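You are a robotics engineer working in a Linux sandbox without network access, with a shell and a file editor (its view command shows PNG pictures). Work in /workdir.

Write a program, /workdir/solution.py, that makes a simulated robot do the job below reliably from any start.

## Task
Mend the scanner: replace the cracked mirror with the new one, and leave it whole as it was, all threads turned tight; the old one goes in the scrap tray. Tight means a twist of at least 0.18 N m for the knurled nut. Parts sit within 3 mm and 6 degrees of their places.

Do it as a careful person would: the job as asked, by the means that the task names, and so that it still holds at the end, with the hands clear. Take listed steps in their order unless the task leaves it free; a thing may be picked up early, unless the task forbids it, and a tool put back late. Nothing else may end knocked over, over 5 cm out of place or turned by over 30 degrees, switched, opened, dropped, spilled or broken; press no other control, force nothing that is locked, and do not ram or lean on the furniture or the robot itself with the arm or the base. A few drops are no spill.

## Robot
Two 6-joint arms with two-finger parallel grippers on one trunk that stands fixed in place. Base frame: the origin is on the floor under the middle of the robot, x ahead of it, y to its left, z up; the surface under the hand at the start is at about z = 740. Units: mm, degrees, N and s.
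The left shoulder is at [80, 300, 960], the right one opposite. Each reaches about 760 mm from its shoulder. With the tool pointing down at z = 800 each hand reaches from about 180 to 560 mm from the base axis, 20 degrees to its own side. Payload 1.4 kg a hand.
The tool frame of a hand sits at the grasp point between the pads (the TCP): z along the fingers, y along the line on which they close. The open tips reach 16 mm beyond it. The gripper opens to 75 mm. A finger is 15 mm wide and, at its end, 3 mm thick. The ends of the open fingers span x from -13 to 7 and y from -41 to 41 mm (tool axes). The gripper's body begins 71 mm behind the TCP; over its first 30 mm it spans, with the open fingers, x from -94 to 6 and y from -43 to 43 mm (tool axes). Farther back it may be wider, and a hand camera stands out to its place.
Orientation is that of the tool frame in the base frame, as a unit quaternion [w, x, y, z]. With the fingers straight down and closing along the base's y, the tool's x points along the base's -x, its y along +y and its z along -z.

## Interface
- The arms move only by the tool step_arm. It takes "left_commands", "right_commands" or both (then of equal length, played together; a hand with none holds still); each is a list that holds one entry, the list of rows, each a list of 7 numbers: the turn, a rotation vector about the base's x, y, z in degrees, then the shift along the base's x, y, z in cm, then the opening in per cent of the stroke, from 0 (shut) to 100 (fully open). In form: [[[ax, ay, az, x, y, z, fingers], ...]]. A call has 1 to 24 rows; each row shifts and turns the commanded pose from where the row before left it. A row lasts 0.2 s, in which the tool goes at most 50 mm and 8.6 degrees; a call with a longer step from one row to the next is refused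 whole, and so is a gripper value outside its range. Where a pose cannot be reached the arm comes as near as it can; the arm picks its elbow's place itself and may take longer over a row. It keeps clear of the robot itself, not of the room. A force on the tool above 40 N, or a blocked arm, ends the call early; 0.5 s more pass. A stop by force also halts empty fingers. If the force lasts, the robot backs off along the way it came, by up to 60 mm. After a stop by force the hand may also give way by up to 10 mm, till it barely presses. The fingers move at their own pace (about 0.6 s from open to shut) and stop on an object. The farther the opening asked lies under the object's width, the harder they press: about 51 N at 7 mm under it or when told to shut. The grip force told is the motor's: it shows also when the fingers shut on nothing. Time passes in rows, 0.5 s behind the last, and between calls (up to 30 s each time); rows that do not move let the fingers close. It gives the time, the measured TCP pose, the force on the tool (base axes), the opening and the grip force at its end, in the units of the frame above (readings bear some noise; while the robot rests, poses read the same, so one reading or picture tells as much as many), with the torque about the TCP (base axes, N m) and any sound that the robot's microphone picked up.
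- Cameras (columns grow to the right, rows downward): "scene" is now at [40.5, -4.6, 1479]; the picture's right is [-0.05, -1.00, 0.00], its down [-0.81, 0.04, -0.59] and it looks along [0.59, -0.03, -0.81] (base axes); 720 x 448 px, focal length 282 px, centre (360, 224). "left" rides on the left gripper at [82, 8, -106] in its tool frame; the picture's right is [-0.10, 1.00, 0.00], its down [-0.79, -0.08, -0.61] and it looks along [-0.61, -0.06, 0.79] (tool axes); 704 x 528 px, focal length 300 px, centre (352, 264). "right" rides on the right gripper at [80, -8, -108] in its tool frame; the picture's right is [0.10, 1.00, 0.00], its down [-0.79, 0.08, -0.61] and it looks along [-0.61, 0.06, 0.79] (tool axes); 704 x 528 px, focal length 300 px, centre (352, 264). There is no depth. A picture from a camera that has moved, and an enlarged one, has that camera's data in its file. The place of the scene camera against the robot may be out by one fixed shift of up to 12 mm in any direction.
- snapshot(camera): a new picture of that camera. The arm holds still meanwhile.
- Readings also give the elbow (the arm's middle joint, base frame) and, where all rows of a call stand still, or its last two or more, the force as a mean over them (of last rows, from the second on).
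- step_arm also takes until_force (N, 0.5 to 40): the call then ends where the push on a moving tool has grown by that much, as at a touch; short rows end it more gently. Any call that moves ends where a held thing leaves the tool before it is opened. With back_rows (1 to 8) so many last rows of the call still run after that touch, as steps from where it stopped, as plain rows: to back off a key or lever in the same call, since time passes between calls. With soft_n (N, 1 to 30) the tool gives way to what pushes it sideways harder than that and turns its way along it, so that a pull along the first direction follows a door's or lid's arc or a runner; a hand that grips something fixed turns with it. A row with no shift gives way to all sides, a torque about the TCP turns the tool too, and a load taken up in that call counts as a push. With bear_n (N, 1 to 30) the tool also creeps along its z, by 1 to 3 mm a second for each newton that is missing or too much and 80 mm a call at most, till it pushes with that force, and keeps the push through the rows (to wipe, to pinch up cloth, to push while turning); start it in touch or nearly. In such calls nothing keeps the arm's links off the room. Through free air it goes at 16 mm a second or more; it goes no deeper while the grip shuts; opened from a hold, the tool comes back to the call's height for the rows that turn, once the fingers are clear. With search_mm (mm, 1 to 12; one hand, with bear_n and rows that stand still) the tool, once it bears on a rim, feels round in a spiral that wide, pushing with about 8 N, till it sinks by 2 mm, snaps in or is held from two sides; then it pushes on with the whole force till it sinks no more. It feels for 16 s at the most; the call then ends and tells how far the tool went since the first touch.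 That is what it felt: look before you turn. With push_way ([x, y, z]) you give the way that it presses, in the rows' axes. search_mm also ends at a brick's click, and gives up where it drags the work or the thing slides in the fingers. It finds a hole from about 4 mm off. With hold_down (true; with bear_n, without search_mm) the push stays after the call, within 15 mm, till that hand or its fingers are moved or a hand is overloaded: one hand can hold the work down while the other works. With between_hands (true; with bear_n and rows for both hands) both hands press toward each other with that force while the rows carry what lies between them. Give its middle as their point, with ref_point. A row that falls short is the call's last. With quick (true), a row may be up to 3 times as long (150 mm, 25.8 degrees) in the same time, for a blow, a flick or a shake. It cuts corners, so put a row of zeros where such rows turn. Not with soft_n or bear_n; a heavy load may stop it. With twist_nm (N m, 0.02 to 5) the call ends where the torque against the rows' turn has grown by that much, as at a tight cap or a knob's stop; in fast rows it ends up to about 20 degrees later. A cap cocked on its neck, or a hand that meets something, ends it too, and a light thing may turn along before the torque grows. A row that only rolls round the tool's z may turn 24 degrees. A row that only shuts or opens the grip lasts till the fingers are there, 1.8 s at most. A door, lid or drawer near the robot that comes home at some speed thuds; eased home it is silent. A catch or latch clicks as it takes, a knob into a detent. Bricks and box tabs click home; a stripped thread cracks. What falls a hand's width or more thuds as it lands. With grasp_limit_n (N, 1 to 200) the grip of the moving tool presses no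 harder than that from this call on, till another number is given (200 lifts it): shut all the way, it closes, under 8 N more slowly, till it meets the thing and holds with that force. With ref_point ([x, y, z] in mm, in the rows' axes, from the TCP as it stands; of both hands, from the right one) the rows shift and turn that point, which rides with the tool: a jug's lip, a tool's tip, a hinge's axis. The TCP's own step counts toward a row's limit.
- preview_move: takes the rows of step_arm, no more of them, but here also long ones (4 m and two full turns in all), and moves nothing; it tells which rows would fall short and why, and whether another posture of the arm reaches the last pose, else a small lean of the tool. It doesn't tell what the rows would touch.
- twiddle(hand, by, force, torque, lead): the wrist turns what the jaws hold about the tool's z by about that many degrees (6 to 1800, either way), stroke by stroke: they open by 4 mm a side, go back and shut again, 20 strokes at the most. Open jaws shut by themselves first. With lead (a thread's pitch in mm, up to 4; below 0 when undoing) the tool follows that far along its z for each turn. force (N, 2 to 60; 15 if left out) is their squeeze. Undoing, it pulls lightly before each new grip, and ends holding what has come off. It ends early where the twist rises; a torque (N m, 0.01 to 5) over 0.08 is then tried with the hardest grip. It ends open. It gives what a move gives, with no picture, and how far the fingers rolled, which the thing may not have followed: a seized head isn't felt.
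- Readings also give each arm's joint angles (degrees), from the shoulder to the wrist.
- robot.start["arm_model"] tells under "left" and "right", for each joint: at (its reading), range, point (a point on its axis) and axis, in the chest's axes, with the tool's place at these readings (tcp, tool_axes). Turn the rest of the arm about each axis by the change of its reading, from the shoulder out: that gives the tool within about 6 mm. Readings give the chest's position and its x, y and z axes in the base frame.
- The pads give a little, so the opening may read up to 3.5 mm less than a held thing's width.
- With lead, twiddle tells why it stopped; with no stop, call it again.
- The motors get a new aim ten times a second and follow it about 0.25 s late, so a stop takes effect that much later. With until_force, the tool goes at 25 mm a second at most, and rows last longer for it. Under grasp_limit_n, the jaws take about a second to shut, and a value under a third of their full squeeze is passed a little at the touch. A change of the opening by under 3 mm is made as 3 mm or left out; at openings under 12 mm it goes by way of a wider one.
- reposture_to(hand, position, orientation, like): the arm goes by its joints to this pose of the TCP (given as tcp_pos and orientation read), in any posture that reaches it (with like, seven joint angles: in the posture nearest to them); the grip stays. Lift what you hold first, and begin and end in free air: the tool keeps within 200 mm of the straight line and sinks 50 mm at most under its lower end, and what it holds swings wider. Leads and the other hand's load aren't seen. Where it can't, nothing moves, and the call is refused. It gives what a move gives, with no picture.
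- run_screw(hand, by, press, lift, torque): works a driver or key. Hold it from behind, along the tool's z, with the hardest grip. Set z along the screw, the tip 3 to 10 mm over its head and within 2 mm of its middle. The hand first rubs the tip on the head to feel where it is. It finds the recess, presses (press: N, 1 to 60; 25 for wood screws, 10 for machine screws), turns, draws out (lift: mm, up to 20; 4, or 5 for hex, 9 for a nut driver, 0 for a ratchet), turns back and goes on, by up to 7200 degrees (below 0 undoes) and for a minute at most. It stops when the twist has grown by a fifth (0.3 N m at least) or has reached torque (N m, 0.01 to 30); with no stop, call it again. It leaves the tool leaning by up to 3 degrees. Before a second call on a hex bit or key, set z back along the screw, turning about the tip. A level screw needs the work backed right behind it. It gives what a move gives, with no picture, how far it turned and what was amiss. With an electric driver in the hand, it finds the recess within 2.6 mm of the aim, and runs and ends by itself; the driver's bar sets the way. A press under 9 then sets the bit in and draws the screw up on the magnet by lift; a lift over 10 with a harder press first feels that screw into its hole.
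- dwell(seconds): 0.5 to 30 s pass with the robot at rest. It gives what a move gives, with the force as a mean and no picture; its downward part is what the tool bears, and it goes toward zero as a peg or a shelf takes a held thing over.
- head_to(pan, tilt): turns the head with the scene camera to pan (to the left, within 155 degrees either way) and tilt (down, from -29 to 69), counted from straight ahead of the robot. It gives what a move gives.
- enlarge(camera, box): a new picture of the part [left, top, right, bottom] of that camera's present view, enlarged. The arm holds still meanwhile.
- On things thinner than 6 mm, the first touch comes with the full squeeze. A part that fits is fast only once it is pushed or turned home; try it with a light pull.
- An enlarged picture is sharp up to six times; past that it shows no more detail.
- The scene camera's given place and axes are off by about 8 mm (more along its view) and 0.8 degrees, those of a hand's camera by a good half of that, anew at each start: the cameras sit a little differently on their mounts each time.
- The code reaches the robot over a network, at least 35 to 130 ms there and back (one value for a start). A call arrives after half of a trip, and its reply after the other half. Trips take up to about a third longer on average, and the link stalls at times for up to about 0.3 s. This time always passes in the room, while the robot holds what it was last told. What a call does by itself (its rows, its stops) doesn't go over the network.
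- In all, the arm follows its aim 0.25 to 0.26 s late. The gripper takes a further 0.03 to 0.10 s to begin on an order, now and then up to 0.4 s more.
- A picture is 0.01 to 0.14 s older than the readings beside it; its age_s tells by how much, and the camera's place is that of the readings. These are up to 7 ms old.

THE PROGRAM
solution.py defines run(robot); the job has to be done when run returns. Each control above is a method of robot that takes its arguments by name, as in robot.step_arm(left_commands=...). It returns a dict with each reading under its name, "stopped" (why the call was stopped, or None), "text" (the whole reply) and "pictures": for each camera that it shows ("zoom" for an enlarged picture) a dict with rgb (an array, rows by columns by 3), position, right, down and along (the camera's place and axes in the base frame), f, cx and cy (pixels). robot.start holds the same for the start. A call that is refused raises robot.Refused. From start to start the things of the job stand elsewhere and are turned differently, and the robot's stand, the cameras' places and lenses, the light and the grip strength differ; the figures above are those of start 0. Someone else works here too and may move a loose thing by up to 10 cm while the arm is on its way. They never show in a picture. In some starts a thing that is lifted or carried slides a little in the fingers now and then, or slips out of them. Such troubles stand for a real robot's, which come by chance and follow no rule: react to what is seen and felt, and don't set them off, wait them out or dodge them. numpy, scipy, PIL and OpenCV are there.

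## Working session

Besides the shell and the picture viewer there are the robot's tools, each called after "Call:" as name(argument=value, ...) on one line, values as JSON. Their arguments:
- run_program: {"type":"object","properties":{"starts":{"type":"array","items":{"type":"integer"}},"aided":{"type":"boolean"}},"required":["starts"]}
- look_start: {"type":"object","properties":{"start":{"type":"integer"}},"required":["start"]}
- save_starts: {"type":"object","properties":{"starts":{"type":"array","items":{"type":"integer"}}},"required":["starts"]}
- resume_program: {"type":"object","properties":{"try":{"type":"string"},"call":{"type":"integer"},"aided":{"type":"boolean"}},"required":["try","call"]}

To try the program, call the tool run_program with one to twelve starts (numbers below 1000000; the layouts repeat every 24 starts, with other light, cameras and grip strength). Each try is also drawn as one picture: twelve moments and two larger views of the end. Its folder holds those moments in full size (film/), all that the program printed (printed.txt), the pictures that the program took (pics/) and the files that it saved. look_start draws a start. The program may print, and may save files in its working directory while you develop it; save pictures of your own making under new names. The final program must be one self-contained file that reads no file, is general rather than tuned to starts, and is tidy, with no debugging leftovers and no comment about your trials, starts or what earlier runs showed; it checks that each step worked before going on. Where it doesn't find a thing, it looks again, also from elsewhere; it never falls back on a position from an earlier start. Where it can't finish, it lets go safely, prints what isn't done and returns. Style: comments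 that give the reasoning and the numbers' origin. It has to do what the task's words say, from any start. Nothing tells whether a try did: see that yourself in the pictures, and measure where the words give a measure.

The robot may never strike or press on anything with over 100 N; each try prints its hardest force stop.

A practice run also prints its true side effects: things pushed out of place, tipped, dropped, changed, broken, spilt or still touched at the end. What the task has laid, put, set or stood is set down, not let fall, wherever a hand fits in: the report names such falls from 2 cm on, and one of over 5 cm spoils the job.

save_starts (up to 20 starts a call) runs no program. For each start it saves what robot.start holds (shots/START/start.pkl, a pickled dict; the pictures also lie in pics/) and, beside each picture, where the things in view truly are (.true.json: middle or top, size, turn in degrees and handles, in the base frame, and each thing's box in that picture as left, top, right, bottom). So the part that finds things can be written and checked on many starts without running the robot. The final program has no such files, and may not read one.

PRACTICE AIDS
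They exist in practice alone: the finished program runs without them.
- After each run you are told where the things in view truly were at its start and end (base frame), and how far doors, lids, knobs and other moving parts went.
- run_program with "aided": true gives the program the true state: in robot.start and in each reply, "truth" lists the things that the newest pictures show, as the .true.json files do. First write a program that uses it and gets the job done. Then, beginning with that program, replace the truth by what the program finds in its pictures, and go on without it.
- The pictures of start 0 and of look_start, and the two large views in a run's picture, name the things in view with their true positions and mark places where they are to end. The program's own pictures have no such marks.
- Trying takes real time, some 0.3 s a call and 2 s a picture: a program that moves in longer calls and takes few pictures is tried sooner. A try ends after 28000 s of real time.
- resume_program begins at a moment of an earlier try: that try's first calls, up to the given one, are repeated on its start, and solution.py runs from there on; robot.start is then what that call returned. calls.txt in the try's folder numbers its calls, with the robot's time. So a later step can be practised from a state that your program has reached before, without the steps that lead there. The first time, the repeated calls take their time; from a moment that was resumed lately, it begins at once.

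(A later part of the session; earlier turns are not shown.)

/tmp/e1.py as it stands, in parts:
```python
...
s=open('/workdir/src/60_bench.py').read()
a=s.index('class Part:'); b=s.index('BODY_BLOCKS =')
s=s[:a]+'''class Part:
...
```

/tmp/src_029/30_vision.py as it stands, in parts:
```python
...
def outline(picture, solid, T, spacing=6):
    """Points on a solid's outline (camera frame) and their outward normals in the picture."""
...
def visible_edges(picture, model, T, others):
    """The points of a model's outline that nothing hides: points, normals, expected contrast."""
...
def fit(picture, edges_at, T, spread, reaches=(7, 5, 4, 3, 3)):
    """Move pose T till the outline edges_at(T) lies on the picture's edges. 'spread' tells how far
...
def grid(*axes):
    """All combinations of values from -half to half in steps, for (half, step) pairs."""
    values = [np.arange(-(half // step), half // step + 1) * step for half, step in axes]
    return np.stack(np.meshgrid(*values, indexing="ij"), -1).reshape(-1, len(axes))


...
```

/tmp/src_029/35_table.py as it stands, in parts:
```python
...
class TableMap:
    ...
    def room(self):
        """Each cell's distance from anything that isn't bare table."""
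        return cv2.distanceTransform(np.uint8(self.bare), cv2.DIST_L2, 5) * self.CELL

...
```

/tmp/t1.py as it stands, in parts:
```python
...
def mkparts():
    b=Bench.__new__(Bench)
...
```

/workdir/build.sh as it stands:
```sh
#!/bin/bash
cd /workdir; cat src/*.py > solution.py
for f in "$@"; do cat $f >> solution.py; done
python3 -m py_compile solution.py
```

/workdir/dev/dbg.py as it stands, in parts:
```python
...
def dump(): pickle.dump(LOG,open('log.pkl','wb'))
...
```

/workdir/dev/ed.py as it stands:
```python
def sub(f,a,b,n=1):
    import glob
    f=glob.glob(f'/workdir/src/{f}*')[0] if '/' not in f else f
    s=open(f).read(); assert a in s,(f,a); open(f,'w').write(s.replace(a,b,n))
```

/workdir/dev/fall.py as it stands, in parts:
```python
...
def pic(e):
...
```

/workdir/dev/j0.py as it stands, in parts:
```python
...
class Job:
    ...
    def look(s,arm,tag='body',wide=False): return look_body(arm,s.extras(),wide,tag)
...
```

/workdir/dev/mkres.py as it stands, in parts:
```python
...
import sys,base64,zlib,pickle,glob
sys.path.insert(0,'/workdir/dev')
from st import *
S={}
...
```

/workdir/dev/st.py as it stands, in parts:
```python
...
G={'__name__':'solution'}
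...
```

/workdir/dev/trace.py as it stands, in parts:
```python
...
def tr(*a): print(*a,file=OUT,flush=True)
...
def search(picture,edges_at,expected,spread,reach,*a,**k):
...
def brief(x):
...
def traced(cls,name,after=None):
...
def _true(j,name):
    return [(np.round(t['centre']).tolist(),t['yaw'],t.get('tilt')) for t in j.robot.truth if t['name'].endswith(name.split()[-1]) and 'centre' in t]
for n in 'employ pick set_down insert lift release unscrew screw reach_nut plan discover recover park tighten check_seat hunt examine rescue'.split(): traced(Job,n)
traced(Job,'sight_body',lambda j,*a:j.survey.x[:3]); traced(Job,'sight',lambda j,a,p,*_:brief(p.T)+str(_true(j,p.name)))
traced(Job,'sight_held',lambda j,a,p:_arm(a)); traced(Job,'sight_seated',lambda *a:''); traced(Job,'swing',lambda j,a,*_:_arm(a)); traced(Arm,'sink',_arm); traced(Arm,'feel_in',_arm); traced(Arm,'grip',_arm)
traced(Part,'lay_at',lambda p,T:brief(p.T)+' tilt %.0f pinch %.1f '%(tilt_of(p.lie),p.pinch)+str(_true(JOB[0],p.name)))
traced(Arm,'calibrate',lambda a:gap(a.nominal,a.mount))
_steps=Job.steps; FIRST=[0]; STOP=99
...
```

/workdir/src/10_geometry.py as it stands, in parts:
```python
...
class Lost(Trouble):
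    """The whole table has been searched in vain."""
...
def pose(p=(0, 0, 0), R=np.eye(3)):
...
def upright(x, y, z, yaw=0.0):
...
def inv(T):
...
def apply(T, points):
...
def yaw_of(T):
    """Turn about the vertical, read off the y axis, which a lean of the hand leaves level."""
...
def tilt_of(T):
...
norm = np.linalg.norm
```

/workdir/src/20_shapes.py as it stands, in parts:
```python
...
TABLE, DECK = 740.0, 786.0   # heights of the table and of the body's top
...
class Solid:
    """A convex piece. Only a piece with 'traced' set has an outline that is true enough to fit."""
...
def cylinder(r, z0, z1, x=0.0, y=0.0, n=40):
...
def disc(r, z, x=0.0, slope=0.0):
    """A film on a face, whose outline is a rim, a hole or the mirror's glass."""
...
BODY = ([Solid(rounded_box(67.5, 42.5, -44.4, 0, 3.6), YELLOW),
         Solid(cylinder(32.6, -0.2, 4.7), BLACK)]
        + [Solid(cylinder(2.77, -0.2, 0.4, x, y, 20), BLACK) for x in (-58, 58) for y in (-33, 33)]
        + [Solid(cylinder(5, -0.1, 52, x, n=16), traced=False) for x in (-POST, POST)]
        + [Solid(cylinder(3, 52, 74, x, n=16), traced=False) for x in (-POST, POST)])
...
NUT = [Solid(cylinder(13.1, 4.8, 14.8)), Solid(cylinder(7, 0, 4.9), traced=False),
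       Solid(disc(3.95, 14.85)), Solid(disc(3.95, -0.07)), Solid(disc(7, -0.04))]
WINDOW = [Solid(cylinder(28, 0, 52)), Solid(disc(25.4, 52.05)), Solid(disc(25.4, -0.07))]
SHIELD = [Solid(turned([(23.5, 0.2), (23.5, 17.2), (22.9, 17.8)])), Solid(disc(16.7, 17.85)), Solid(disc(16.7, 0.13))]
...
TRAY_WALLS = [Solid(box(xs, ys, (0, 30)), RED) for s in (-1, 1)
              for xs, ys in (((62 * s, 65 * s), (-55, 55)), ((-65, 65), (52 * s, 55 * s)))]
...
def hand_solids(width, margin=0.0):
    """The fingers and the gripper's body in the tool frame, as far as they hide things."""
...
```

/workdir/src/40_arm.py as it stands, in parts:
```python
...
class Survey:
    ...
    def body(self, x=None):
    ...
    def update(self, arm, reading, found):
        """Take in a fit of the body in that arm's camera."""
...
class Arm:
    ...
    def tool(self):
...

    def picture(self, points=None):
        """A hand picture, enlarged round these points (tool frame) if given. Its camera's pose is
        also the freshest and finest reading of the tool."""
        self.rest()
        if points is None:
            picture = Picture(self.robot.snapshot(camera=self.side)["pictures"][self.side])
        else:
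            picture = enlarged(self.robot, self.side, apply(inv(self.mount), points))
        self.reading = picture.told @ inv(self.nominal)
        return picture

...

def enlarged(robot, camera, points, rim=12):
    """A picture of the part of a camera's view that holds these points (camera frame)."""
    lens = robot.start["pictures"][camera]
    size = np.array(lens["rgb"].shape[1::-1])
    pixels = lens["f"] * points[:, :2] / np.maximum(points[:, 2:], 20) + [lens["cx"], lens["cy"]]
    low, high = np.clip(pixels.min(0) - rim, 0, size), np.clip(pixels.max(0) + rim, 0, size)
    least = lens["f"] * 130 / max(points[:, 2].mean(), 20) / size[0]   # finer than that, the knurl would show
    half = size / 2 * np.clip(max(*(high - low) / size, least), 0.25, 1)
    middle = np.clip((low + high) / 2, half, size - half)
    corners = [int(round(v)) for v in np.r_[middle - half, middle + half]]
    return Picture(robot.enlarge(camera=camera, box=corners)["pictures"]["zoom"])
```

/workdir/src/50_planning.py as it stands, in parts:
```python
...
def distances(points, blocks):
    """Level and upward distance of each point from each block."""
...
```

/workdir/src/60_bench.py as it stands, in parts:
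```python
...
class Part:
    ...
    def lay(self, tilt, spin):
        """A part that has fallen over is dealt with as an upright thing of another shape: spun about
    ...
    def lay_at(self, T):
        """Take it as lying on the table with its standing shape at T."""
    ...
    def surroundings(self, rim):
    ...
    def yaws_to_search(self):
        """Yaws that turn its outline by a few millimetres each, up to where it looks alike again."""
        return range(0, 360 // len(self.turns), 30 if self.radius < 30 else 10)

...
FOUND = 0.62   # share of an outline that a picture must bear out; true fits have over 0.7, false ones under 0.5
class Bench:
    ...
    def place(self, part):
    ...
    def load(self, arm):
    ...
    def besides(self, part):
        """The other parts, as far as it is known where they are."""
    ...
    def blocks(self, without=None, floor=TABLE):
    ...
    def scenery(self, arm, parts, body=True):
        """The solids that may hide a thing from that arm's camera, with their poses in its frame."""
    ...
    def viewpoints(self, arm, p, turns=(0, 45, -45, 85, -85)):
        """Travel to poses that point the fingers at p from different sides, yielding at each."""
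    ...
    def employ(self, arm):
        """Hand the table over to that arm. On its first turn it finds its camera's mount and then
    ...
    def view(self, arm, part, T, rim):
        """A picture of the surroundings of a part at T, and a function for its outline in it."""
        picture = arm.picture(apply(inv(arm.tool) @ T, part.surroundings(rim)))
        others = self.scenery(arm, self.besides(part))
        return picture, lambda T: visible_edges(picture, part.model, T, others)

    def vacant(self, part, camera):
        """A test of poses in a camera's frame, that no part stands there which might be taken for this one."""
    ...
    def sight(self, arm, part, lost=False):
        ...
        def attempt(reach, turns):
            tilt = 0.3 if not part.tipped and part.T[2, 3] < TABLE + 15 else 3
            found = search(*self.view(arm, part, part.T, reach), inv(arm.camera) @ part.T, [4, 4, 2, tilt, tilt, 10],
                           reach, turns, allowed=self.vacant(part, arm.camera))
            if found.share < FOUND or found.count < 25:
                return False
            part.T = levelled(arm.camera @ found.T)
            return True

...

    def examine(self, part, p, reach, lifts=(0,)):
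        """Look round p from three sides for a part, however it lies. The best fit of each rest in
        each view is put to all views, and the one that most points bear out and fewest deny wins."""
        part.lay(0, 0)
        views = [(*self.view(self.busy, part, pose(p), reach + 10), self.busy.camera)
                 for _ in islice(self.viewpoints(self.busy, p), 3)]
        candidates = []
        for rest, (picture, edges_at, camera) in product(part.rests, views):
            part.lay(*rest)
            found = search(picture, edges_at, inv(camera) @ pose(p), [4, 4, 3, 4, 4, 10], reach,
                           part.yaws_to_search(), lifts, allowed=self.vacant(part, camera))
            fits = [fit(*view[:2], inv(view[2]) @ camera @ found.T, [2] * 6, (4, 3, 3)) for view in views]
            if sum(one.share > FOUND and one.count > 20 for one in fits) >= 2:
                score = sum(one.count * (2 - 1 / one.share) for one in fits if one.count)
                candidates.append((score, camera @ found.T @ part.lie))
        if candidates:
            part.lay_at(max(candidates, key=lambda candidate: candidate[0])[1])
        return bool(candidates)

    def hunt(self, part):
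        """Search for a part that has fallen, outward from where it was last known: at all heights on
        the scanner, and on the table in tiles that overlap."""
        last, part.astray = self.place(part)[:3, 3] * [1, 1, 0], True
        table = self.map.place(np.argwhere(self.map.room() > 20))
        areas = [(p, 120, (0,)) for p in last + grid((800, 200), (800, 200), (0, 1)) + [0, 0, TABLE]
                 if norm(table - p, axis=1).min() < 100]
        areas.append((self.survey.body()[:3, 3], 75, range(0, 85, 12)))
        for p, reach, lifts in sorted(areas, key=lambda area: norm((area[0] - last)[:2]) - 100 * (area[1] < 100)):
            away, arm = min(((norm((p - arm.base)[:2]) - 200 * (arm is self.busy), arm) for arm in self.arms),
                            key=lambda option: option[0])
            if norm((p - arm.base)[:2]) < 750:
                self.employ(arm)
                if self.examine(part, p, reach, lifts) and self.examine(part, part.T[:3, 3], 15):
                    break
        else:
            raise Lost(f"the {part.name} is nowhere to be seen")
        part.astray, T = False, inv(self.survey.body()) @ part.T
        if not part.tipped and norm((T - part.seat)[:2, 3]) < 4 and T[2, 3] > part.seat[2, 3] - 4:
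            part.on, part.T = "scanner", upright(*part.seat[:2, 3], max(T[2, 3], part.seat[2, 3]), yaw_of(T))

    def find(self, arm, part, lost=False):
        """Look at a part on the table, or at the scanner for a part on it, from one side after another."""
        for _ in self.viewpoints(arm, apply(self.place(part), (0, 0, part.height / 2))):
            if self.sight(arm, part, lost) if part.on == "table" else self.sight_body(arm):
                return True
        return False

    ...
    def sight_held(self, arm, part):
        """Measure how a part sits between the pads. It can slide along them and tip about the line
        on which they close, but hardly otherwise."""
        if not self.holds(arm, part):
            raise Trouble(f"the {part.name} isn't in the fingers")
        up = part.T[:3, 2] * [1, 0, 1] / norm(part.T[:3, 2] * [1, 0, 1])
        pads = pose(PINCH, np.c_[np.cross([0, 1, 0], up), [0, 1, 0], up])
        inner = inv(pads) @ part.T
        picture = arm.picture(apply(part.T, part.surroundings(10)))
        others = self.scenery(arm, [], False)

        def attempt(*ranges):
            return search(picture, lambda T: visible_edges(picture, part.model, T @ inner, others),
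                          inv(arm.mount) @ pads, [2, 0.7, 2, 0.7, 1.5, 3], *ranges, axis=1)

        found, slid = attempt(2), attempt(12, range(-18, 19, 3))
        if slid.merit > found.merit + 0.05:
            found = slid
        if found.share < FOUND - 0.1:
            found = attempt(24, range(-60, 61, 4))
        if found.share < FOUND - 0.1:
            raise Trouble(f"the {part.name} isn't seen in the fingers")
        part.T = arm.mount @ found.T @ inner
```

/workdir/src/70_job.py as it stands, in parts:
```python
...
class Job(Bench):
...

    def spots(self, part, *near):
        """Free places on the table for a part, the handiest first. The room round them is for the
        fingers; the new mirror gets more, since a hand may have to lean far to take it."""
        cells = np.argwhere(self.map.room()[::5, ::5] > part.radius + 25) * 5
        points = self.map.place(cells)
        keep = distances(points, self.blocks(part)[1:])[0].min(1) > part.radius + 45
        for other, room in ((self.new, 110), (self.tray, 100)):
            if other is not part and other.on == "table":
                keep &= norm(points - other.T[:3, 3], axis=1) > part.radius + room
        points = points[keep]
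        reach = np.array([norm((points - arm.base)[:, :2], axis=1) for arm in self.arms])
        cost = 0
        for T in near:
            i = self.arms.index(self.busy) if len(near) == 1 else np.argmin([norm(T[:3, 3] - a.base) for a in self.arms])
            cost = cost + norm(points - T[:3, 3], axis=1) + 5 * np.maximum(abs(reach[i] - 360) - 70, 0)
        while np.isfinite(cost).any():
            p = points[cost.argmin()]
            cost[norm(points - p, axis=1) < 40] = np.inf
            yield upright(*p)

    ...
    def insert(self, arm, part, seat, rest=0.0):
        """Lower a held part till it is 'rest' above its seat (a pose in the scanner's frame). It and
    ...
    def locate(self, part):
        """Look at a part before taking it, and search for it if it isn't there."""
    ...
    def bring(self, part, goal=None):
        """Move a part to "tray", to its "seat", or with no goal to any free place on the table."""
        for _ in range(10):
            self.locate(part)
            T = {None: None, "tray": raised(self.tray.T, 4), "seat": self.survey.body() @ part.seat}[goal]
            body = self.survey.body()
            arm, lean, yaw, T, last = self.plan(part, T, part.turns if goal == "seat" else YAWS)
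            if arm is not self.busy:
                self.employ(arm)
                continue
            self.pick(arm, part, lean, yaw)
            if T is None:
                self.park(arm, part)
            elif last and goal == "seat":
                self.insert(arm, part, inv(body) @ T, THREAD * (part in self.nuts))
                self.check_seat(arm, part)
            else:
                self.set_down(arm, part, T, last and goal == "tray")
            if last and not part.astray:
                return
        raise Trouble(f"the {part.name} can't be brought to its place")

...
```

View /tmp/a.png

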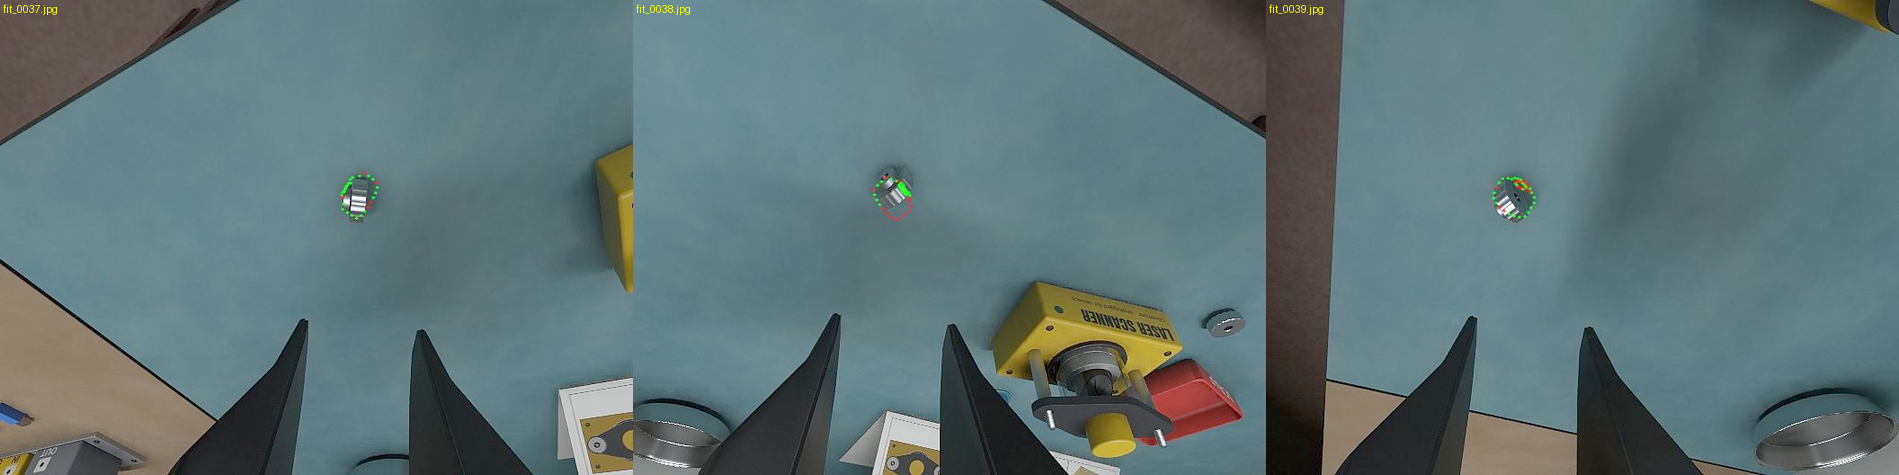

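```bash
cd /workdir && cat >> dev/ed.py <<'E'
def between(f,a,b,new):
    import glob
    f=glob.glob(f'/workdir/src/{f}*')[0]; s=open(f).read(); i=s.index(a); j=s.index(b,i+1) if b else len(s); open(f,'w').write(s[:i]+new+s[j:])
E
cat > /tmp/e3.py <<'E'
import sys; sys.path.insert(0,'/workdir/dev')
from ed import *
between('60','    def examine(self','    def find(self','''    def examine(self, part, p, reach, lifts=(0,)):
        """Look round p from three sides for a part, however it lies. The best fit of each rest in each
        view is put to all views. Gives the poses, with the share of its outline that two views bear
        out, in the order of how many more points are for than against them."""
        part.lay(0, 0)
        views = [(*self.view(self.busy, part, pose(p), reach + 10), self.busy.camera)
                 for _ in islice(self.viewpoints(self.busy, p), 3)]
        guesses = []
        for rest, (picture, edges_at, camera) in product(part.rests, views * (len(views) > 1)):
            part.lay(*rest)
            found = search(picture, edges_at, inv(camera) @ pose(p), [4, 4, 3, 4, 4, 10], reach,
                           part.yaws_to_search(), lifts, allowed=self.vacant(part, camera))
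            fits = [fit(*view[:2], inv(view[2]) @ camera @ found.T, [2] * 6, (4, 3, 3)) for view in views]
            score = sum(one.count * (2 - 0.8 / one.share) for one in fits if one.count > 10)
            guesses.append((score, camera @ found.T @ part.lie, sorted(one.share * (one.count > 10) for one in fits)[-2]))
        return [guess[1:] for guess in sorted(guesses, key=lambda guess: -guess[0])]

    def uncover(self, part, p, reach, lifts):
        """From afar a small part shows where it is but not how it lies, so each likely place gets a close look."""
        visited = []
        for T, share in self.examine(part, p, reach, lifts):
            part.lay_at(T)
            if share > 0.35 and len(visited) < 2 and all(norm(part.T[:3, 3] - q) > 20 for q in visited):
                visited.append(part.T[:3, 3])
                for T, share in self.examine(part, visited[-1], 15)[:1]:
                    if share > FOUND:
                        part.lay_at(T)
                        return True
        return False

    def hunt(self, part):
        """Search for a part that has fallen, outward from where it was last known: at all heights on
        the scanner, and on the table in tiles that overlap."""
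        last, part.astray = self.place(part)[:3, 3] * [1, 1, 0], True
        table = self.map.place(np.argwhere(self.map.room() > 20))
        areas = [(p, 120, (0,)) for p in last + grid((800, 200), (800, 200), (0, 1)) + [0, 0, TABLE]
                 if norm(table - p, axis=1).min() < 100]
        areas.append((self.survey.body()[:3, 3], 75, range(0, 85, 12)))
        for p, reach, lifts in sorted(areas, key=lambda area: norm((area[0] - last)[:2])):
            arm = min(self.arms, key=lambda arm: norm((p - arm.base)[:2]) - 200 * (arm is self.busy))
            if norm((p - arm.base)[:2]) < 750:
                self.employ(arm)
                if self.uncover(part, p, reach, lifts):
                    break
        else:
            part.T = pose(last)
            raise Lost(f"the {part.name} is nowhere to be seen")
        part.astray, T = False, inv(self.survey.body()) @ part.T
        if not part.tipped and norm((T - part.seat)[:2, 3]) < 4 and T[2, 3] > part.seat[2, 3] - 4:
            part.on, part.T = "scanner", upright(*part.seat[:2, 3], max(T[2, 3], part.seat[2, 3]), yaw_of(T))

''')
sub('60',"30 if self.radius < 30 else 10)","20 if self.radius < 30 else 10)")
f='/workdir/dev/trace.py'
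sub(f,"hunt examine rescue'","hunt uncover rescue'")
sub(f,"traced(Part,'lay_at',lambda p,T:brief(p.T)+' tilt %.0f pinch %.1f '%(tilt_of(p.lie),p.pinch)+str(_true(JOB[0],p.name)))\n",'''_ex=Job.examine; _vw=Job.view; VIEWS=[]
def view(self,arm,part,T,rim):
    out=_vw(self,arm,part,T,rim); p=out[0]
    VIEWS.append(dict(name=part.name,truth=[t for t in self.robot.truth if t['name'].endswith(part.name.split()[-1])],rgb=p.raw,f=p.f,centre=p.centre,camera=arm.camera,tool=arm.tool,width=arm.width,body=self.survey.body(),others=[(q.name,self.place(q)) for q in self.besides(part)]))
    del VIEWS[:-3]; return out
def examine(self,part,p,reach,*a):
    out=_ex(self,part,p,reach,*a); LAST['ex']=LAST.get('ex',0)+1
    pickle.dump((p,reach,VIEWS),open('ex_%d.pkl'%LAST['ex'],'wb'))
    tr('   examine#%d'%LAST['ex'],p,reach,*['%s %.2f;'%(brief(T),s) for T,s in out[:4]],_true(self,part.name))
    if LAST['ex']>MAXEX: raise SystemExit
    return out
Job.view,Job.examine=view,examine; MAXEX=14
''')
E
python3 /tmp/e3.py && ./build.sh dev/trace.py dev/res.py
```

```text
(no output)
```

Call:
resume_program(try="028_start72", call=258, aided=true)

```text
start 72: the program ran to its end; ended at 986 s after 200 calls; force stops 0; side effects: none; picture: runs/031_start72/film.png
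truly, at the start (base frame, mm): scanner body middle [504.0, -289.0, 800.0], turned -83.0 degrees; mirror middle [650.0, -280.0, 764.0], turned 129.0 degrees; light shield middle [504.0, -289.0, 795.0], turned -83.0 degrees; scanner window middle [504.0, -289.0, 812.0], turned -83.0 degrees; laser head middle [504.0, -289.0, 854.0], turned -83.0 degrees; knurled nut middle [498.0, -238.0, 854.0], turned -83.0 degrees; knurled nut middle [511.0, -341.0, 854.0], turned -83.0 degrees; cracked mirror middle [504.0, -289.0, 810.0], turned -83.0 degrees; scan scrap top [562.0, -98.0, 744.0], turned -106.0 degrees; scrap tray middle [562.0, -98.0, 755.0], turned -106.0 degrees
truly, at the end (base frame, mm): scanner body middle [504.0, -289.0, 800.0], turned -83.0 degrees; mirror middle [650.0, -280.0, 764.0], turned 129.0 degrees; light shield middle [504.0, -289.0, 795.0], turned -83.0 degrees; scanner window middle [503.0, -289.0, 812.0], turned -83.0 degrees; laser head middle [504.0, -289.0, 854.0], turned -83.0 degrees; knurled nut middle [440.0, -173.0, 747.0], turned 104.0 degrees; knurled nut middle [363.0, -483.0, 747.0], turned -4.0 degrees; scan scrap top [562.0, -98.0, 744.0], turned -106.0 degrees; scrap tray middle [562.0, -98.0, 755.0], turned -106.0 degrees
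While trying to take a nut off: the nut isn't seen.
While trying to take a nut off: the right hand was stopped: stopped in row 11 (right hand): the held thing left the tool; the commanded pose is now the measured one.
stopped at step 3
calls 458 t 985.5
```

Call:
resume_program(try="028_start73", call=271, aided=true)

```text
start 73: the program ran to its end; ended at 759 s after 94 calls; force stops 0; side effects: scan nut on the floor; picture: runs/032_start73/film.png
truly, at the start (base frame, mm): scanner body middle [495.0, -231.0, 800.0], turned -82.0 degrees; mirror middle [653.0, -197.0, 764.0], turned -175.0 degrees; light shield middle [495.0, -231.0, 795.0], turned -82.0 degrees; scanner window middle [495.0, -231.0, 812.0], turned -82.0 degrees; laser head middle [495.0, -231.0, 854.0], turned -82.0 degrees; knurled nut middle [487.0, -179.0, 854.0], turned -82.0 degrees; knurled nut middle [502.0, -282.0, 854.0], turned -82.0 degrees; cracked mirror middle [495.0, -231.0, 810.0], turned -82.0 degrees; scan scrap top [526.0, -19.0, 744.0], turned 65.0 degrees; scrap tray middle [526.0, -19.0, 755.0], turned 65.0 degrees
truly, at the end (base frame, mm): scanner body middle [495.0, -231.0, 800.0], turned -82.0 degrees; mirror middle [653.0, -197.0, 764.0], turned -175.0 degrees; light shield middle [495.0, -231.0, 795.0], turned -82.0 degrees; scanner window middle [495.0, -230.0, 812.0], turned -82.0 degrees; laser head middle [363.0, -481.0, 756.0], turned 10.0 degrees; knurled nut middle [446.0, -385.0, 747.0], turned 12.0 degrees; cracked mirror middle [495.0, -231.0, 810.0], turned -82.0 degrees; scan scrap top [526.0, -19.0, 744.0], turned 65.0 degrees
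stopped at step 4
calls 365 t 758.6
```

```bash
cd /workdir; cat > dev/sh.sh <<'E'
#!/bin/bash
for r in "$@"; do for d in /workdir/runs/${r}*; do echo "## $d"; grep -E "examine#|TROUBLE|< rescue|set_down|! call|TRUTH|Error|< sight right|< sight left" $d/trace.txt | sed 's/  */ /g' | cut -c1-${W:-250}; done; done
E
chmod +x dev/sh.sh; dev/sh.sh 031 032
```

```text
## /workdir/runs/031_start72
 examine#1 [ 478.4 -400.4 740. ] 120 [444.0 -507.1 754.6 y0.2 t178.9] 0.89; [443.4 -507.8 752.5 y3.1 t178.1] 0.88; [444.2 -506.6 754.8 y-0.8 t179.3] 0.84; [441.0 -506.9 737.6 y-2.8 t8.1] 0.74; [([440.0, -173.0, 747.0], 104.0, 0), ([446.0, -512.0, 747
 examine#2 [ 443.8 -506.9 739.7] 15 [443.5 -508.0 755.4 y0.8 t177.6] 0.76; [443.5 -508.1 754.1 y4.1 t177.4] 0.65; [442.7 -506.7 758.0 y3.8 t177.9] 0.77; [442.1 -506.8 739.6 y-1.8 t3.1] 0.68; [([440.0, -173.0, 747.0], 104.0, 0), ([446.0, -512.0, 747.0
< sight right nut False = True [442.4 -508.1 741.2 y-7.5 t0.0][([440.0, -173.0, 747.0], 104.0, 0), ([446.0, -512.0, 747.0], -33.0, 180)]
 < rescue nut = (right 45 0 None False) 
 < sight right nut = True [444.1 -506.8 740.5 y-6.6 t0.0][([440.0, -173.0, 747.0], 104.0, 0), ([446.0, -512.0, 747.0], -33.0, 180)]
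 > set_down right nut [440.3 -502.2 753.1 y-123.8 t85.6] call 294 t 605.1
 examine#3 [ 441.5 -501.5 740. ] 120 [441.2 -504.5 754.2 y153.8 t90.6] 0.54; [433.4 -508.2 743.6 y0.5 t36.0] 0.00; [443.5 -504.6 744.0 y-173.2 t37.5] 0.45; [440.0 -504.0 755.7 y0.2 t177.2] 0.48; [([440.0, -173.0, 747.0], 104.0, 0), ([438.0, -512.0, 7
 examine#4 [ 432.4 -500.2 741. ] 15 [430.6 -514.0 753.5 y55.1 t89.7] 0.64; [431.1 -513.4 753.7 y55.9 t91.3] 0.57; [438.1 -496.5 759.2 y-122.3 t91.9] 0.44; [436.3 -504.5 742.2 y-1.6 t3.3] 0.46; [([440.0, -173.0, 747.0], 104.0, 0), ([438.0, -512.0, 753
 < rescue nut = (right -25 0 None False) 
 < sight right nut = True [434.8 -503.4 739.2 y55.9 t0.0][([440.0, -173.0, 747.0], 104.0, 0), ([438.0, -512.0, 753.0], 146.0, 90)]
 > set_down right nut [447.0 -516.8 747.2 y-29.3 t70.2] call 338 t 722.2
 examine#5 [ 456.1 -521.1 740. ] 120 [445.5 -514.7 739.5 y-1.5 t0.5] 0.80; [445.5 -514.9 738.2 y-0.8 t1.0] 0.76; [445.0 -515.8 738.7 y-0.9 t1.6] 0.78; [445.2 -516.0 756.0 y0.6 t173.9] 0.65; [([440.0, -173.0, 747.0], 104.0, 0), ([447.0, -519.0, 747.0]
 examine#6 [ 445.5 -514.7 739.5] 15 [444.2 -515.9 740.2 y10.5 t2.6] 0.74; [445.0 -514.8 740.2 y1.2 t2.0] 0.74; [444.4 -515.5 740.7 y-6.8 t1.4] 0.74; [443.4 -515.4 757.8 y-5.0 t167.7] 0.52; [([440.0, -173.0, 747.0], 104.0, 0), ([447.0, -519.0, 747.0],
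 < sight right nut = False [444.2 -515.9 740.2 y10.5 t0.0][([440.0, -173.0, 747.0], 104.0, 0), ([360.0, -485.0, 747.0], -16.0, 0)]
!!! TROUBLE the nut isn't seen
< sight right nut False = False [444.2 -515.9 740.2 y10.5 t0.0][([440.0, -173.0, 747.0], 104.0, 0), ([360.0, -485.0, 747.0], -16.0, 0)]
< sight right nut False = False [356.2 -481.8 739.5 y10.5 t0.0][([440.0, -173.0, 747.0], 104.0, 0), ([360.0, -485.0, 747.0], -16.0, 0)]
< sight right nut False = True [356.6 -481.8 741.0 y12.6 t0.0][([440.0, -173.0, 747.0], 104.0, 0), ([360.0, -485.0, 747.0], -16.0, 0)]
 < sight right nut = True [356.4 -481.2 740.9 y11.8 t0.0][([440.0, -173.0, 747.0], 104.0, 0), ([360.0, -485.0, 747.0], -16.0, 0)]
> set_down right nut [360.0 -480.0 740.0 y10.0 t0.0] False call 402 t 867.1
 ! call 408 t 876.6 stopped in row 11 (right hand): the held thing left the tool; the commanded pose is now the measured one | 
!!! TROUBLE the right hand was stopped: stopped in row 11 (right hand): the held thing left the tool; the commanded pose is now the measured one
 examine#7 [ 359.7 -478.9 740. ] 120 [358.6 -481.7 739.6 y0.5 t1.2] 0.82; [359.3 -481.1 739.7 y1.3 t1.0] 0.79; [359.3 -481.4 738.4 y1.6 t1.7] 0.82; [363.7 -479.0 744.0 y-158.1 t35.3] 0.61; [([440.0, -173.0, 747.0], 104.0, 0), ([363.0, -484.0, 747.0],
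 examine#8 [ 358.6 -481.7 739.6] 15 [359.5 -480.7 740.0 y6.6 t0.7] 0.73; [357.9 -481.8 741.0 y-2.0 t1.2] 0.71; [359.1 -481.1 739.9 y-3.8 t1.5] 0.68; [365.0 -482.5 742.2 y162.9 t38.7] 0.49; [([440.0, -173.0, 747.0], 104.0, 0), ([363.0, -484.0, 747.0],
< sight right nut False = True [359.0 -481.5 740.1 y3.9 t0.0][([440.0, -173.0, 747.0], 104.0, 0), ([363.0, -484.0, 747.0], -15.0, 0)]
 < sight right nut = True [359.9 -480.4 740.9 y-0.7 t0.0][([440.0, -173.0, 747.0], 104.0, 0), ([363.0, -484.0, 747.0], -15.0, 0)]
> set_down right nut [360.0 -480.0 740.0 y10.0 t0.0] False call 445 t 966.3
 < sight right nut = True [359.7 -479.3 740.6 y11.3 t0.0][([440.0, -173.0, 747.0], 104.0, 0), ([363.0, -483.0, 747.0], -4.0, 0)]
TRUTH [([440.0, -173.0, 747.0], 104.0, 0), ([363.0, -483.0, 747.0], -4.0, 0)] [([504.0, -289.0, 800.0], -83.0, 0)]
## /workdir/runs/032_start73
 examine#1 [ 474.1 -321.9 740. ] 120 [368.3 -281.9 772.8 y95.9 t179.1] 0.84; [368.4 -279.7 772.0 y96.1 t178.8] 0.83; [369.3 -280.0 774.3 y95.6 t177.5] 0.74; [518.2 -277.6 740.4 y21.3 t2.6] 0.73; [([369.0, -281.0, 756.0], -84.0, 180)]
 examine#2 [ 368.3 -282.4 740.9] 15 [367.8 -281.7 772.0 y95.7 t179.4] 0.86; [366.0 -276.3 773.2 y95.4 t174.8] 0.55; [364.2 -279.9 774.5 y98.7 t175.4] 0.58; [371.2 -280.0 753.9 y97.4 t9.4] 0.41; [([369.0, -281.0, 756.0], -84.0, 180)]
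 < rescue laser head = (right -45 0 None False) 
 < sight right laser head = True [366.9 -280.8 743.9 y96.0 t0.0][([369.0, -281.0, 756.0], -84.0, 180)]
 > set_down right laser head [380.5 -478.5 811.0 y4.4 t111.3] call 305 t 625.4
 ! call 316 t 649.6 | right hand out of reach, approached as far as the arm can: row 1 (row 1: the arm can't take that pose from this posture; short by 0.0 mm and 3.0 degrees)
 examine#3 [ 387.2 -479.1 740. ] 120 [348.3 -486.4 740.8 y6.0 t0.8] 0.91; [349.0 -486.8 740.2 y6.2 t0.4] 0.91; [347.3 -488.0 741.3 y5.9 t1.1] 0.90; [345.5 -482.8 765.3 y3.9 t177.6] 0.35; [([351.0, -487.0, 756.0], 6.0, 0)]
 examine#4 [ 348.3 -486.4 740.8] 15 [347.3 -487.3 741.5 y5.9 t0.7] 0.97; [347.2 -487.6 741.9 y6.0 t1.1] 0.97; [348.9 -486.6 741.0 y6.1 t0.3] 0.97; [342.0 -489.6 765.6 y4.9 t167.7] 0.00; [([351.0, -487.0, 756.0], 6.0, 0)]
 < sight right laser head = True [347.7 -486.7 740.7 y6.1 t0.0][([351.0, -487.0, 756.0], 6.0, 0)]
> set_down right laser head [360.0 -480.0 740.0 y10.0 t0.0] False call 352 t 739.4
 < sight right laser head = True [360.3 -481.1 741.0 y10.2 t0.0][([363.0, -481.0, 756.0], 10.0, 0)]
TRUTH [([363.0, -481.0, 756.0], 10.0, 0)] [([495.0, -231.0, 800.0], -82.0, 0)]
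```

```bash
cd /workdir && cat runs/028_start73/printed.txt | head -3; python3 - <<'E'
import pickle,cv2,numpy as np
ims=[]
for f in ('runs/031_start72/ex_4.pkl','runs/031_start72/ex_6.pkl'):
    p,r,V=pickle.load(open(f,'rb'))
    ims.append(np.hstack([cv2.resize(v['rgb'][114:414,202:502,::-1],None,fx=1.6,fy=1.6) for v in V]))
cv2.imwrite('/tmp/a.png',np.vstack(ims))
E
```

```text
drop1 nut row 1/7 at [94. 26.] rest [-344.  278. -779.] tilt 180 z [0.0, 15.0]
drop2 nut row 2/17 at [-69.   4.] rest [-146.   69.  -39.] tilt 180 z [740.0, 755.0]
drop3 laser head row 2/13 at [-88.  32.] rest [-33. 131. -30.] tilt 180 z [740.0, 772.0]
```

View /tmp/a.png

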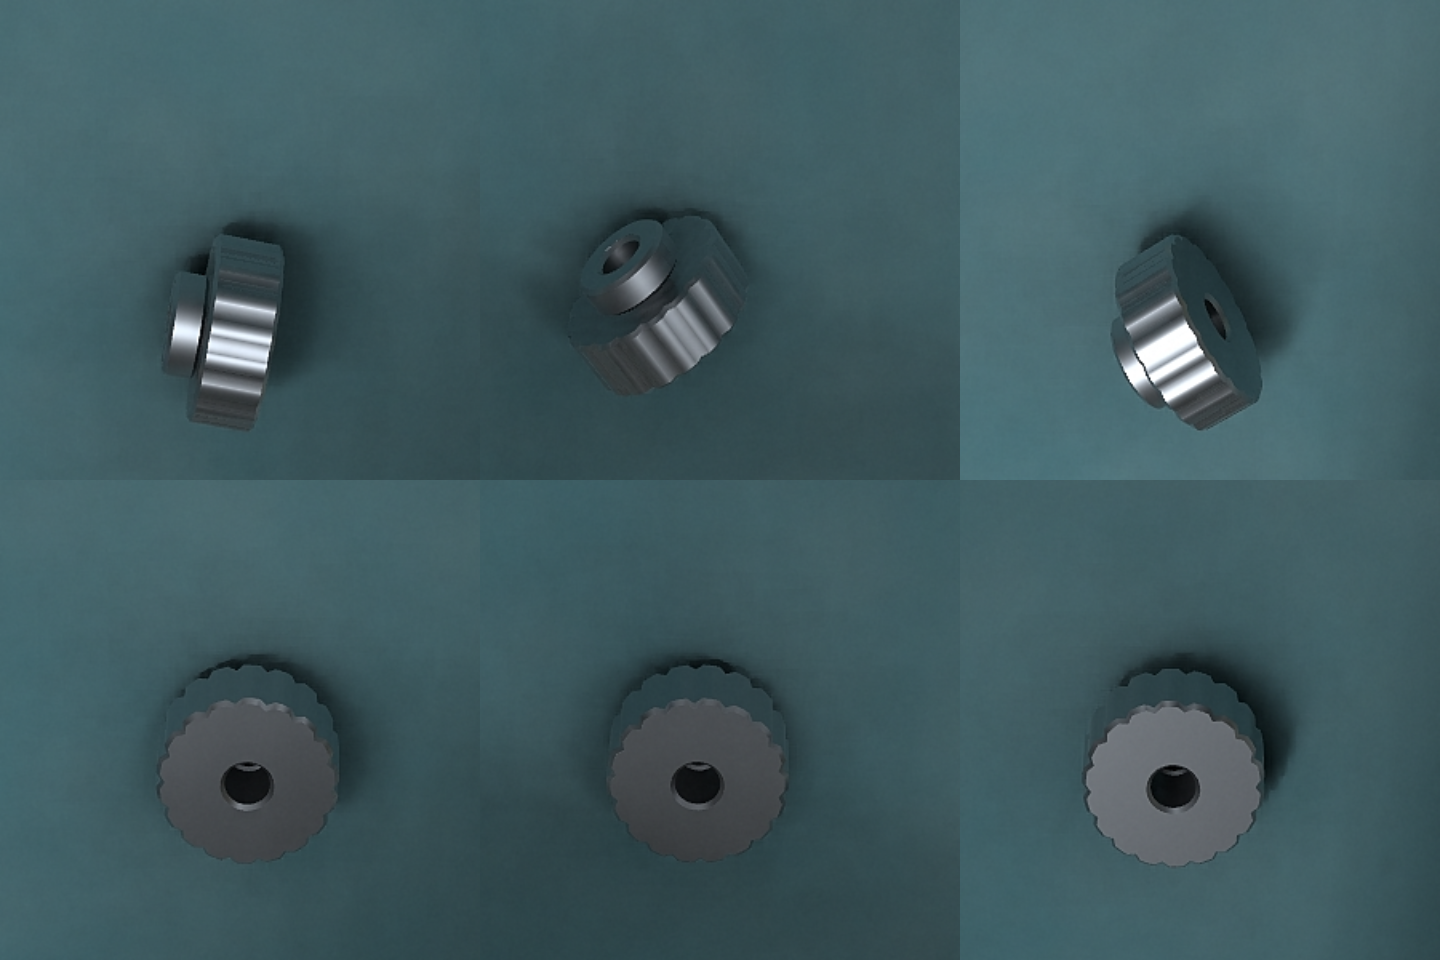

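```bash
cd /workdir && cat > /tmp/t2.py <<'E'
import sys,time; sys.path.insert(0,'/workdir/dev')
from fall import *
globals().update({k:v for k,v in G.items() if not k.startswith('__')})
from multiprocessing import Pool
sys.path.insert(0,'/tmp')
from t1 import mkparts,L
def small(e,s):
    if s==1: return e
    return dict(e,rgb=cv2.resize(e['rgb'],None,fx=s,fy=s,interpolation=cv2.INTER_AREA),f=e['f']*s,centre=(e['centre']+.5)*s-.5)
def mkviews(v,s):
    P=mkparts(); out=[]
    for e in v:
        things=[(TRAY_WALLS if n=='scrap tray' else P[n].model,T) for n,T in e['others']]+[(hand_solids(e['width'],1.5),e['tool']),(BODY,e['body'])]
        out.append((pic(small(e,s)),e['camera'],[(q,inv(e['camera'])@T) for m,T in things for q in m]))
    return out
M={'old':NUT,
 'faces':[Solid(cylinder(13.1,4.8,14.8)),Solid(cylinder(7,0,4.9)),Solid(disc(3.95,14.88)),Solid(disc(3.95,-0.07)),Solid(disc(6.8,-0.04)),Solid(disc(12.7,14.83)),Solid(disc(12.7,4.75))],
 'top':[Solid(cylinder(13.1,4.8,14.8)),Solid(cylinder(7,0,4.9)),Solid(disc(3.95,14.88)),Solid(disc(3.95,-0.07)),Solid(disc(7,-0.04)),Solid(disc(13.0,14.83))]}
def job(a):
    f,m,s=a; p,r,v=pickle.load(open(f,'rb')); part=mkparts()['nut']; part.standing=(M[m],*part.standing[1:]); V=mkviews(v,s); res=[]
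    for rest in part.rests:
        part.lay(*rest); best=(-999,)
        for picture,camera,others in V:
            f_=search(picture,lambda T:visible_edges(picture,part.model,T,others),inv(camera)@pose(p),[4,4,3,4,4,10],15,part.yaws_to_search())
            T=camera@f_.T
            fs=[fit(pp,lambda T:visible_edges(pp,part.model,T,o),inv(c)@T,[2]*6,(4,3,3)) for pp,c,o in V]
            best=max(best,(round(sum(x.count*(2-.8/x.share) for x in fs if x.count>10)),[float(round(x.share,2)) for x in fs],np.round(T[:3,3]).tolist(),round(yaw_of(T))))
        res.append((best,rest[0]))
    res.sort(key=lambda r:-r[0][0])
    return f"{f[-10:]} {m} {s}: {res[0][1]} {res[0][0]} | {res[1][1]} {res[1][0][:2]}"
if __name__=='__main__':
    with Pool(2) as p:
        for s in p.imap(job,[(f'/workdir/runs/031_start72/ex_{k}.pkl',m,s) for k in (2,4,6,8) for m in M for s in (1,.625)]): print(s)
E
OMP_NUM_THREADS=1 python3 /tmp/t2.py
```

```text
2/ex_2.pkl old 1: 180 (192, [0.76, 0.67, 0.79], [443.0, -507.0, 741.0], 1) | 0 (91, [0.68, 0.36, 0.74])
2/ex_2.pkl old 0.625: 180 (158, [0.8, 0.76, 0.85], [443.0, -508.0, 740.0], -1) | 0 (72, [0.8, 0.29, 0.76])
2/ex_2.pkl faces 1: 180 (205, [0.69, 0.34, 0.82], [443.0, -506.0, 744.0], -3) | 0 (95, [0.62, 0.28, 0.72])
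2/ex_2.pkl faces 0.625: 180 (227, [0.77, 0.79, 0.83], [443.0, -507.0, 742.0], 2) | 0 (82, [0.77, 0.29, 0.72])
2/ex_2.pkl top 1: 180 (223, [0.64, 0.68, 0.8], [443.0, -507.0, 741.0], 1) | 0 (80, [0.62, 0.28, 0.7])
2/ex_2.pkl top 0.625: 180 (216, [0.85, 0.8, 0.86], [443.0, -507.0, 741.0], -2) | 0 (80, [0.77, 0.28, 0.74])
2/ex_4.pkl old 1: 90 (99, [0.64, 0.61, 0.8], [436.0, -506.0, 740.0], 55) | 0 (28, [0.46, 0.44, 0.48])
2/ex_4.pkl old 0.625: 90 (66, [0.58, 0.69, 0.7], [436.0, -506.0, 740.0], 55) | 0 (7, [0.37, 0.5, 0.4])
2/ex_4.pkl faces 1: 90 (129, [0.42, 0.63, 0.75], [437.0, -506.0, 739.0], 56) | 36 (35, [0.46, 0.45, 0.43])
2/ex_4.pkl faces 0.625: 90 (75, [0.62, 0.57, 0.58], [436.0, -506.0, 741.0], 57) | 0 (6, [0.31, 0.49, 0.43])
2/ex_4.pkl top 1: 90 (143, [0.48, 0.67, 0.78], [437.0, -506.0, 740.0], 56) | 0 (-4, [0.39, 0.31, 0.49])
2/ex_4.pkl top 0.625: 90 (93, [0.68, 0.66, 0.6], [436.0, -506.0, 741.0], 55) | 0 (0, [0.39, 0.49, 0.33])
2/ex_6.pkl old 1: 0 (163, [0.79, 0.74, 0.71], [444.0, -516.0, 740.0], 10) | 180 (62, [0.54, 0.52, 0.46])
2/ex_6.pkl old 0.625: 0 (144, [0.8, 0.85, 0.87], [445.0, -515.0, 738.0], 0) | 180 (72, [0.47, 0.54, 0.74])
2/ex_6.pkl faces 1: 0 (222, [0.72, 0.71, 0.75], [445.0, -515.0, 742.0], 5) | 180 (64, [0.52, 0.43, 0.46])
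2/ex_6.pkl faces 0.625: 0 (174, [0.79, 0.78, 0.88], [445.0, -516.0, 741.0], -3) | 180 (84, [0.53, 0.61, 0.5])
2/ex_6.pkl top 1: 0 (192, [0.72, 0.65, 0.77], [444.0, -516.0, 741.0], -7) | 180 (19, [0.49, 0.37, 0.41])
2/ex_6.pkl top 0.625: 0 (184, [0.8, 0.82, 0.93], [445.0, -516.0, 739.0], -1) | 180 (32, [0.47, 0.33, 0.59])
2/ex_8.pkl old 1: 0 (154, [0.73, 0.67, 0.78], [359.0, -481.0, 740.0], 7) | 36 (34, [0.5, 0.42, 0.49])
2/ex_8.pkl old 0.625: 0 (143, [0.83, 0.78, 0.89], [359.0, -482.0, 739.0], 2) | 180 (72, [0.6, 0.52, 0.63])
2/ex_8.pkl faces 1: 0 (216, [0.72, 0.69, 0.71], [359.0, -481.0, 741.0], -3) | 180 (53, [0.43, 0.45, 0.48])
2/ex_8.pkl faces 0.625: 0 (172, [0.75, 0.76, 0.94], [358.0, -482.0, 741.0], 1) | 180 (70, [0.5, 0.52, 0.55])
2/ex_8.pkl top 1: 0 (171, [0.71, 0.6, 0.73], [359.0, -481.0, 740.0], -4) | 180 (12, [0.45, 0.44, 0.36])
2/ex_8.pkl top 0.625: 0 (184, [0.79, 0.82, 0.94], [359.0, -481.0, 740.0], 2) | 180 (50, [0.51, 0.49, 0.51])
```

```bash
cd /workdir && cat > /tmp/e4.py <<'E'
import sys; sys.path.insert(0,'/workdir/dev')
from ed import *
between('20','NUT = [','WINDOW =','''NUT = [Solid(cylinder(13.1, 4.8, 14.8)), Solid(disc(13.0, 14.83)), Solid(disc(3.95, 14.88)),
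       Solid(cylinder(7, 0, 4.9)), Solid(disc(7, -0.04)), Solid(disc(3.95, -0.07))]
''')
sub('40','''    def picture(self, points=None):
        """A hand picture, enlarged round these points (tool frame) if given. Its camera's pose is
        also the freshest and finest reading of the tool."""''','''    def picture(self, points=None, span=130):
        """A hand picture, enlarged round these points (tool frame) if given. Its camera's pose is
        also the freshest and finest reading of the tool."""''')
sub('40','apply(inv(self.mount), points))','apply(inv(self.mount), points), span)')
sub('40','''def enlarged(robot, camera, points, rim=12):
    """A picture of the part of a camera's view that holds these points (camera frame)."""''','''def enlarged(robot, camera, points, span=130, rim=12):
    """The part of a camera's view that holds these points (camera frame), at least 'span' mm wide."""''')
sub('40','''    least = lens["f"] * 130 / max(points[:, 2].mean(), 20) / size[0]   # finer than that, the knurl would show
''','''    least = lens["f"] * span / max(points[:, 2].mean(), 20) / size[0]
''')
sub('60','''        """A picture of the surroundings of a part at T, and a function for its outline in it."""
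        picture = arm.picture(apply(inv(arm.tool) @ T, part.surroundings(rim)))
        others = self.scenery(arm, self.besides(part))
''','''        """A picture of the surroundings of a part at T, and a function for its outline in it.
        A nut is enlarged less, or its knurl would break up that outline."""
        picture = arm.picture(apply(inv(arm.tool) @ T, part.surroundings(rim)), 200 if part in self.nuts else 130)
        others = self.scenery(arm, self.besides(part))
''')
sub('60','''        picture = arm.picture(apply(part.T, part.surroundings(10)))
        others = self.scenery(arm, [], False)

        def attempt(*ranges):
            return search(picture, lambda T: visible_edges(picture, part.model, T @ inner, others),
                          inv(arm.mount) @ pads, [2, 0.7, 2, 0.7, 1.5, 3], *ranges, axis=1)
''','''        picture, edges_at = self.view(arm, part, self.place(part), 10)

        def attempt(*ranges):
            return search(picture, lambda T: edges_at(T @ inner), inv(arm.mount) @ pads, [2, 0.7, 2, 0.7, 1.5, 3],
                          *ranges, axis=1)
''')
sub('60','''        others = self.scenery(arm, self.besides(part))
        return picture''','''        others = self.scenery(arm, [], False) if part.on is arm else self.scenery(arm, self.besides(part))
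        return picture''')
sub('60','if found.share < FOUND or found.count < 25:\n                return False\n            part.T','if found.share < FOUND - 0.1 * part.tipped or found.count < 25:\n                return False\n            part.T')
sub('60','''                    if share > FOUND:
                        part.lay_at(T)
                        return True''','''                    part.lay_at(T)
                    if share > FOUND - 0.1 * part.tipped:
                        return True''')
sub('70','''    def spots(self, part, *near):
        """Free places on the table for a part, the handiest first. The room round them is for the
        fingers; the new mirror gets more, since a hand may have to lean far to take it."""
        cells = np.argwhere(self.map.room()[::5, ::5] > part.radius + 25) * 5
        points = self.map.place(cells)
        keep = distances(points, self.blocks(part)[1:])[0].min(1) > part.radius + 45
        for other, room in ((self.new, 110), (self.tray, 100)):
            if other is not part and other.on == "table":
                keep &= norm(points - other.T[:3, 3], axis=1) > part.radius + room
        points = points[keep]
''','''    def free(self, part, points):
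        """Which places on the table are free for a part. The room round them is for the fingers; the
        new mirror gets more, since a hand may have to lean far to take it."""
        keep = distances(points, self.blocks(part)[1:])[0].min(1) > part.radius + 45
        for other, room in ((self.new, 110), (self.tray, 100)):
            if other is not part and other.on == "table":
                keep &= norm(points - other.T[:3, 3], axis=1) > part.radius + room
        return keep

    def spots(self, part, *near):
        """Free places on the table, the handiest first."""
        points = self.map.place(np.argwhere(self.map.room()[::5, ::5] > part.radius + 25) * 5)
        points = points[self.free(part, points)]
''')
sub('70','''            self.locate(part)
            T = {None''','''            self.locate(part)
            if goal is None and part.on == "table" and not part.tipped and self.free(part, part.T[None, :3, 3])[0]:
                return
            T = {None''')
E
python3 /tmp/e4.py && ./build.sh dev/trace.py dev/res.py; grep -n "tilt_of\|in_tray" src/70_job.py | head
```

```text
164:    def set_down(self, arm, part, T, in_tray=False):
167:        if in_tray:
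260:            if norm(miss[:2]) < 2.2 and miss[2] < 1.8 and tilt_of(T) < 3 and (abs(miss[5]) < 3 or part is not self.new):
```

Call:
resume_program(try="028_start79", call=343, aided=true)

```text
start 79: the program ran to its end; ended at 895 s after 98 calls; force stops 0; side effects: none; picture: runs/033_start79/film.png
truly, at the start (base frame, mm): scanner body middle [488.0, -70.0, 800.0], turned -22.0 degrees; mirror middle [474.0, -222.0, 764.0], turned -27.0 degrees; light shield middle [488.0, -70.0, 795.0], turned -22.0 degrees; scanner window middle [488.0, -70.0, 812.0], turned -22.0 degrees; laser head middle [488.0, -70.0, 854.0], turned -22.0 degrees; knurled nut middle [440.0, -50.0, 854.0], turned -22.0 degrees; knurled nut middle [536.0, -89.0, 854.0], turned -22.0 degrees; cracked mirror middle [488.0, -70.0, 810.0], turned -22.0 degrees; scan scrap top [538.0, 96.0, 744.0], turned -81.0 degrees; scrap tray middle [538.0, 96.0, 755.0], turned -81.0 degrees
truly, at the end (base frame, mm): scanner body middle [488.0, -70.0, 800.0], turned -22.0 degrees; mirror middle [481.0, -251.0, 764.0], turned -19.0 degrees; light shield middle [488.0, -69.0, 795.0], turned -22.0 degrees; scanner window middle [488.0, -69.0, 812.0], turned -23.0 degrees; laser head middle [369.0, -372.0, 756.0], turned -65.0 degrees; knurled nut middle [398.0, -55.0, 747.0], turned 28.0 degrees; knurled nut middle [366.0, -136.0, 747.0], turned 59.0 degrees; cracked mirror middle [488.0, -69.0, 810.0], turned -23.0 degrees; scan scrap top [538.0, 96.0, 744.0], turned -81.0 degrees
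While trying to take the laser head off: no hand can get at the laser head.
While trying to take the laser head off: no hand can get at the laser head.
While trying to take the laser head off: no hand can get at the laser head.
While trying to take the laser head off: no hand can get at the laser head.
While trying to take the laser head off: no hand can get at the laser head.
stopped at step 4
calls 441 t 895.2
```

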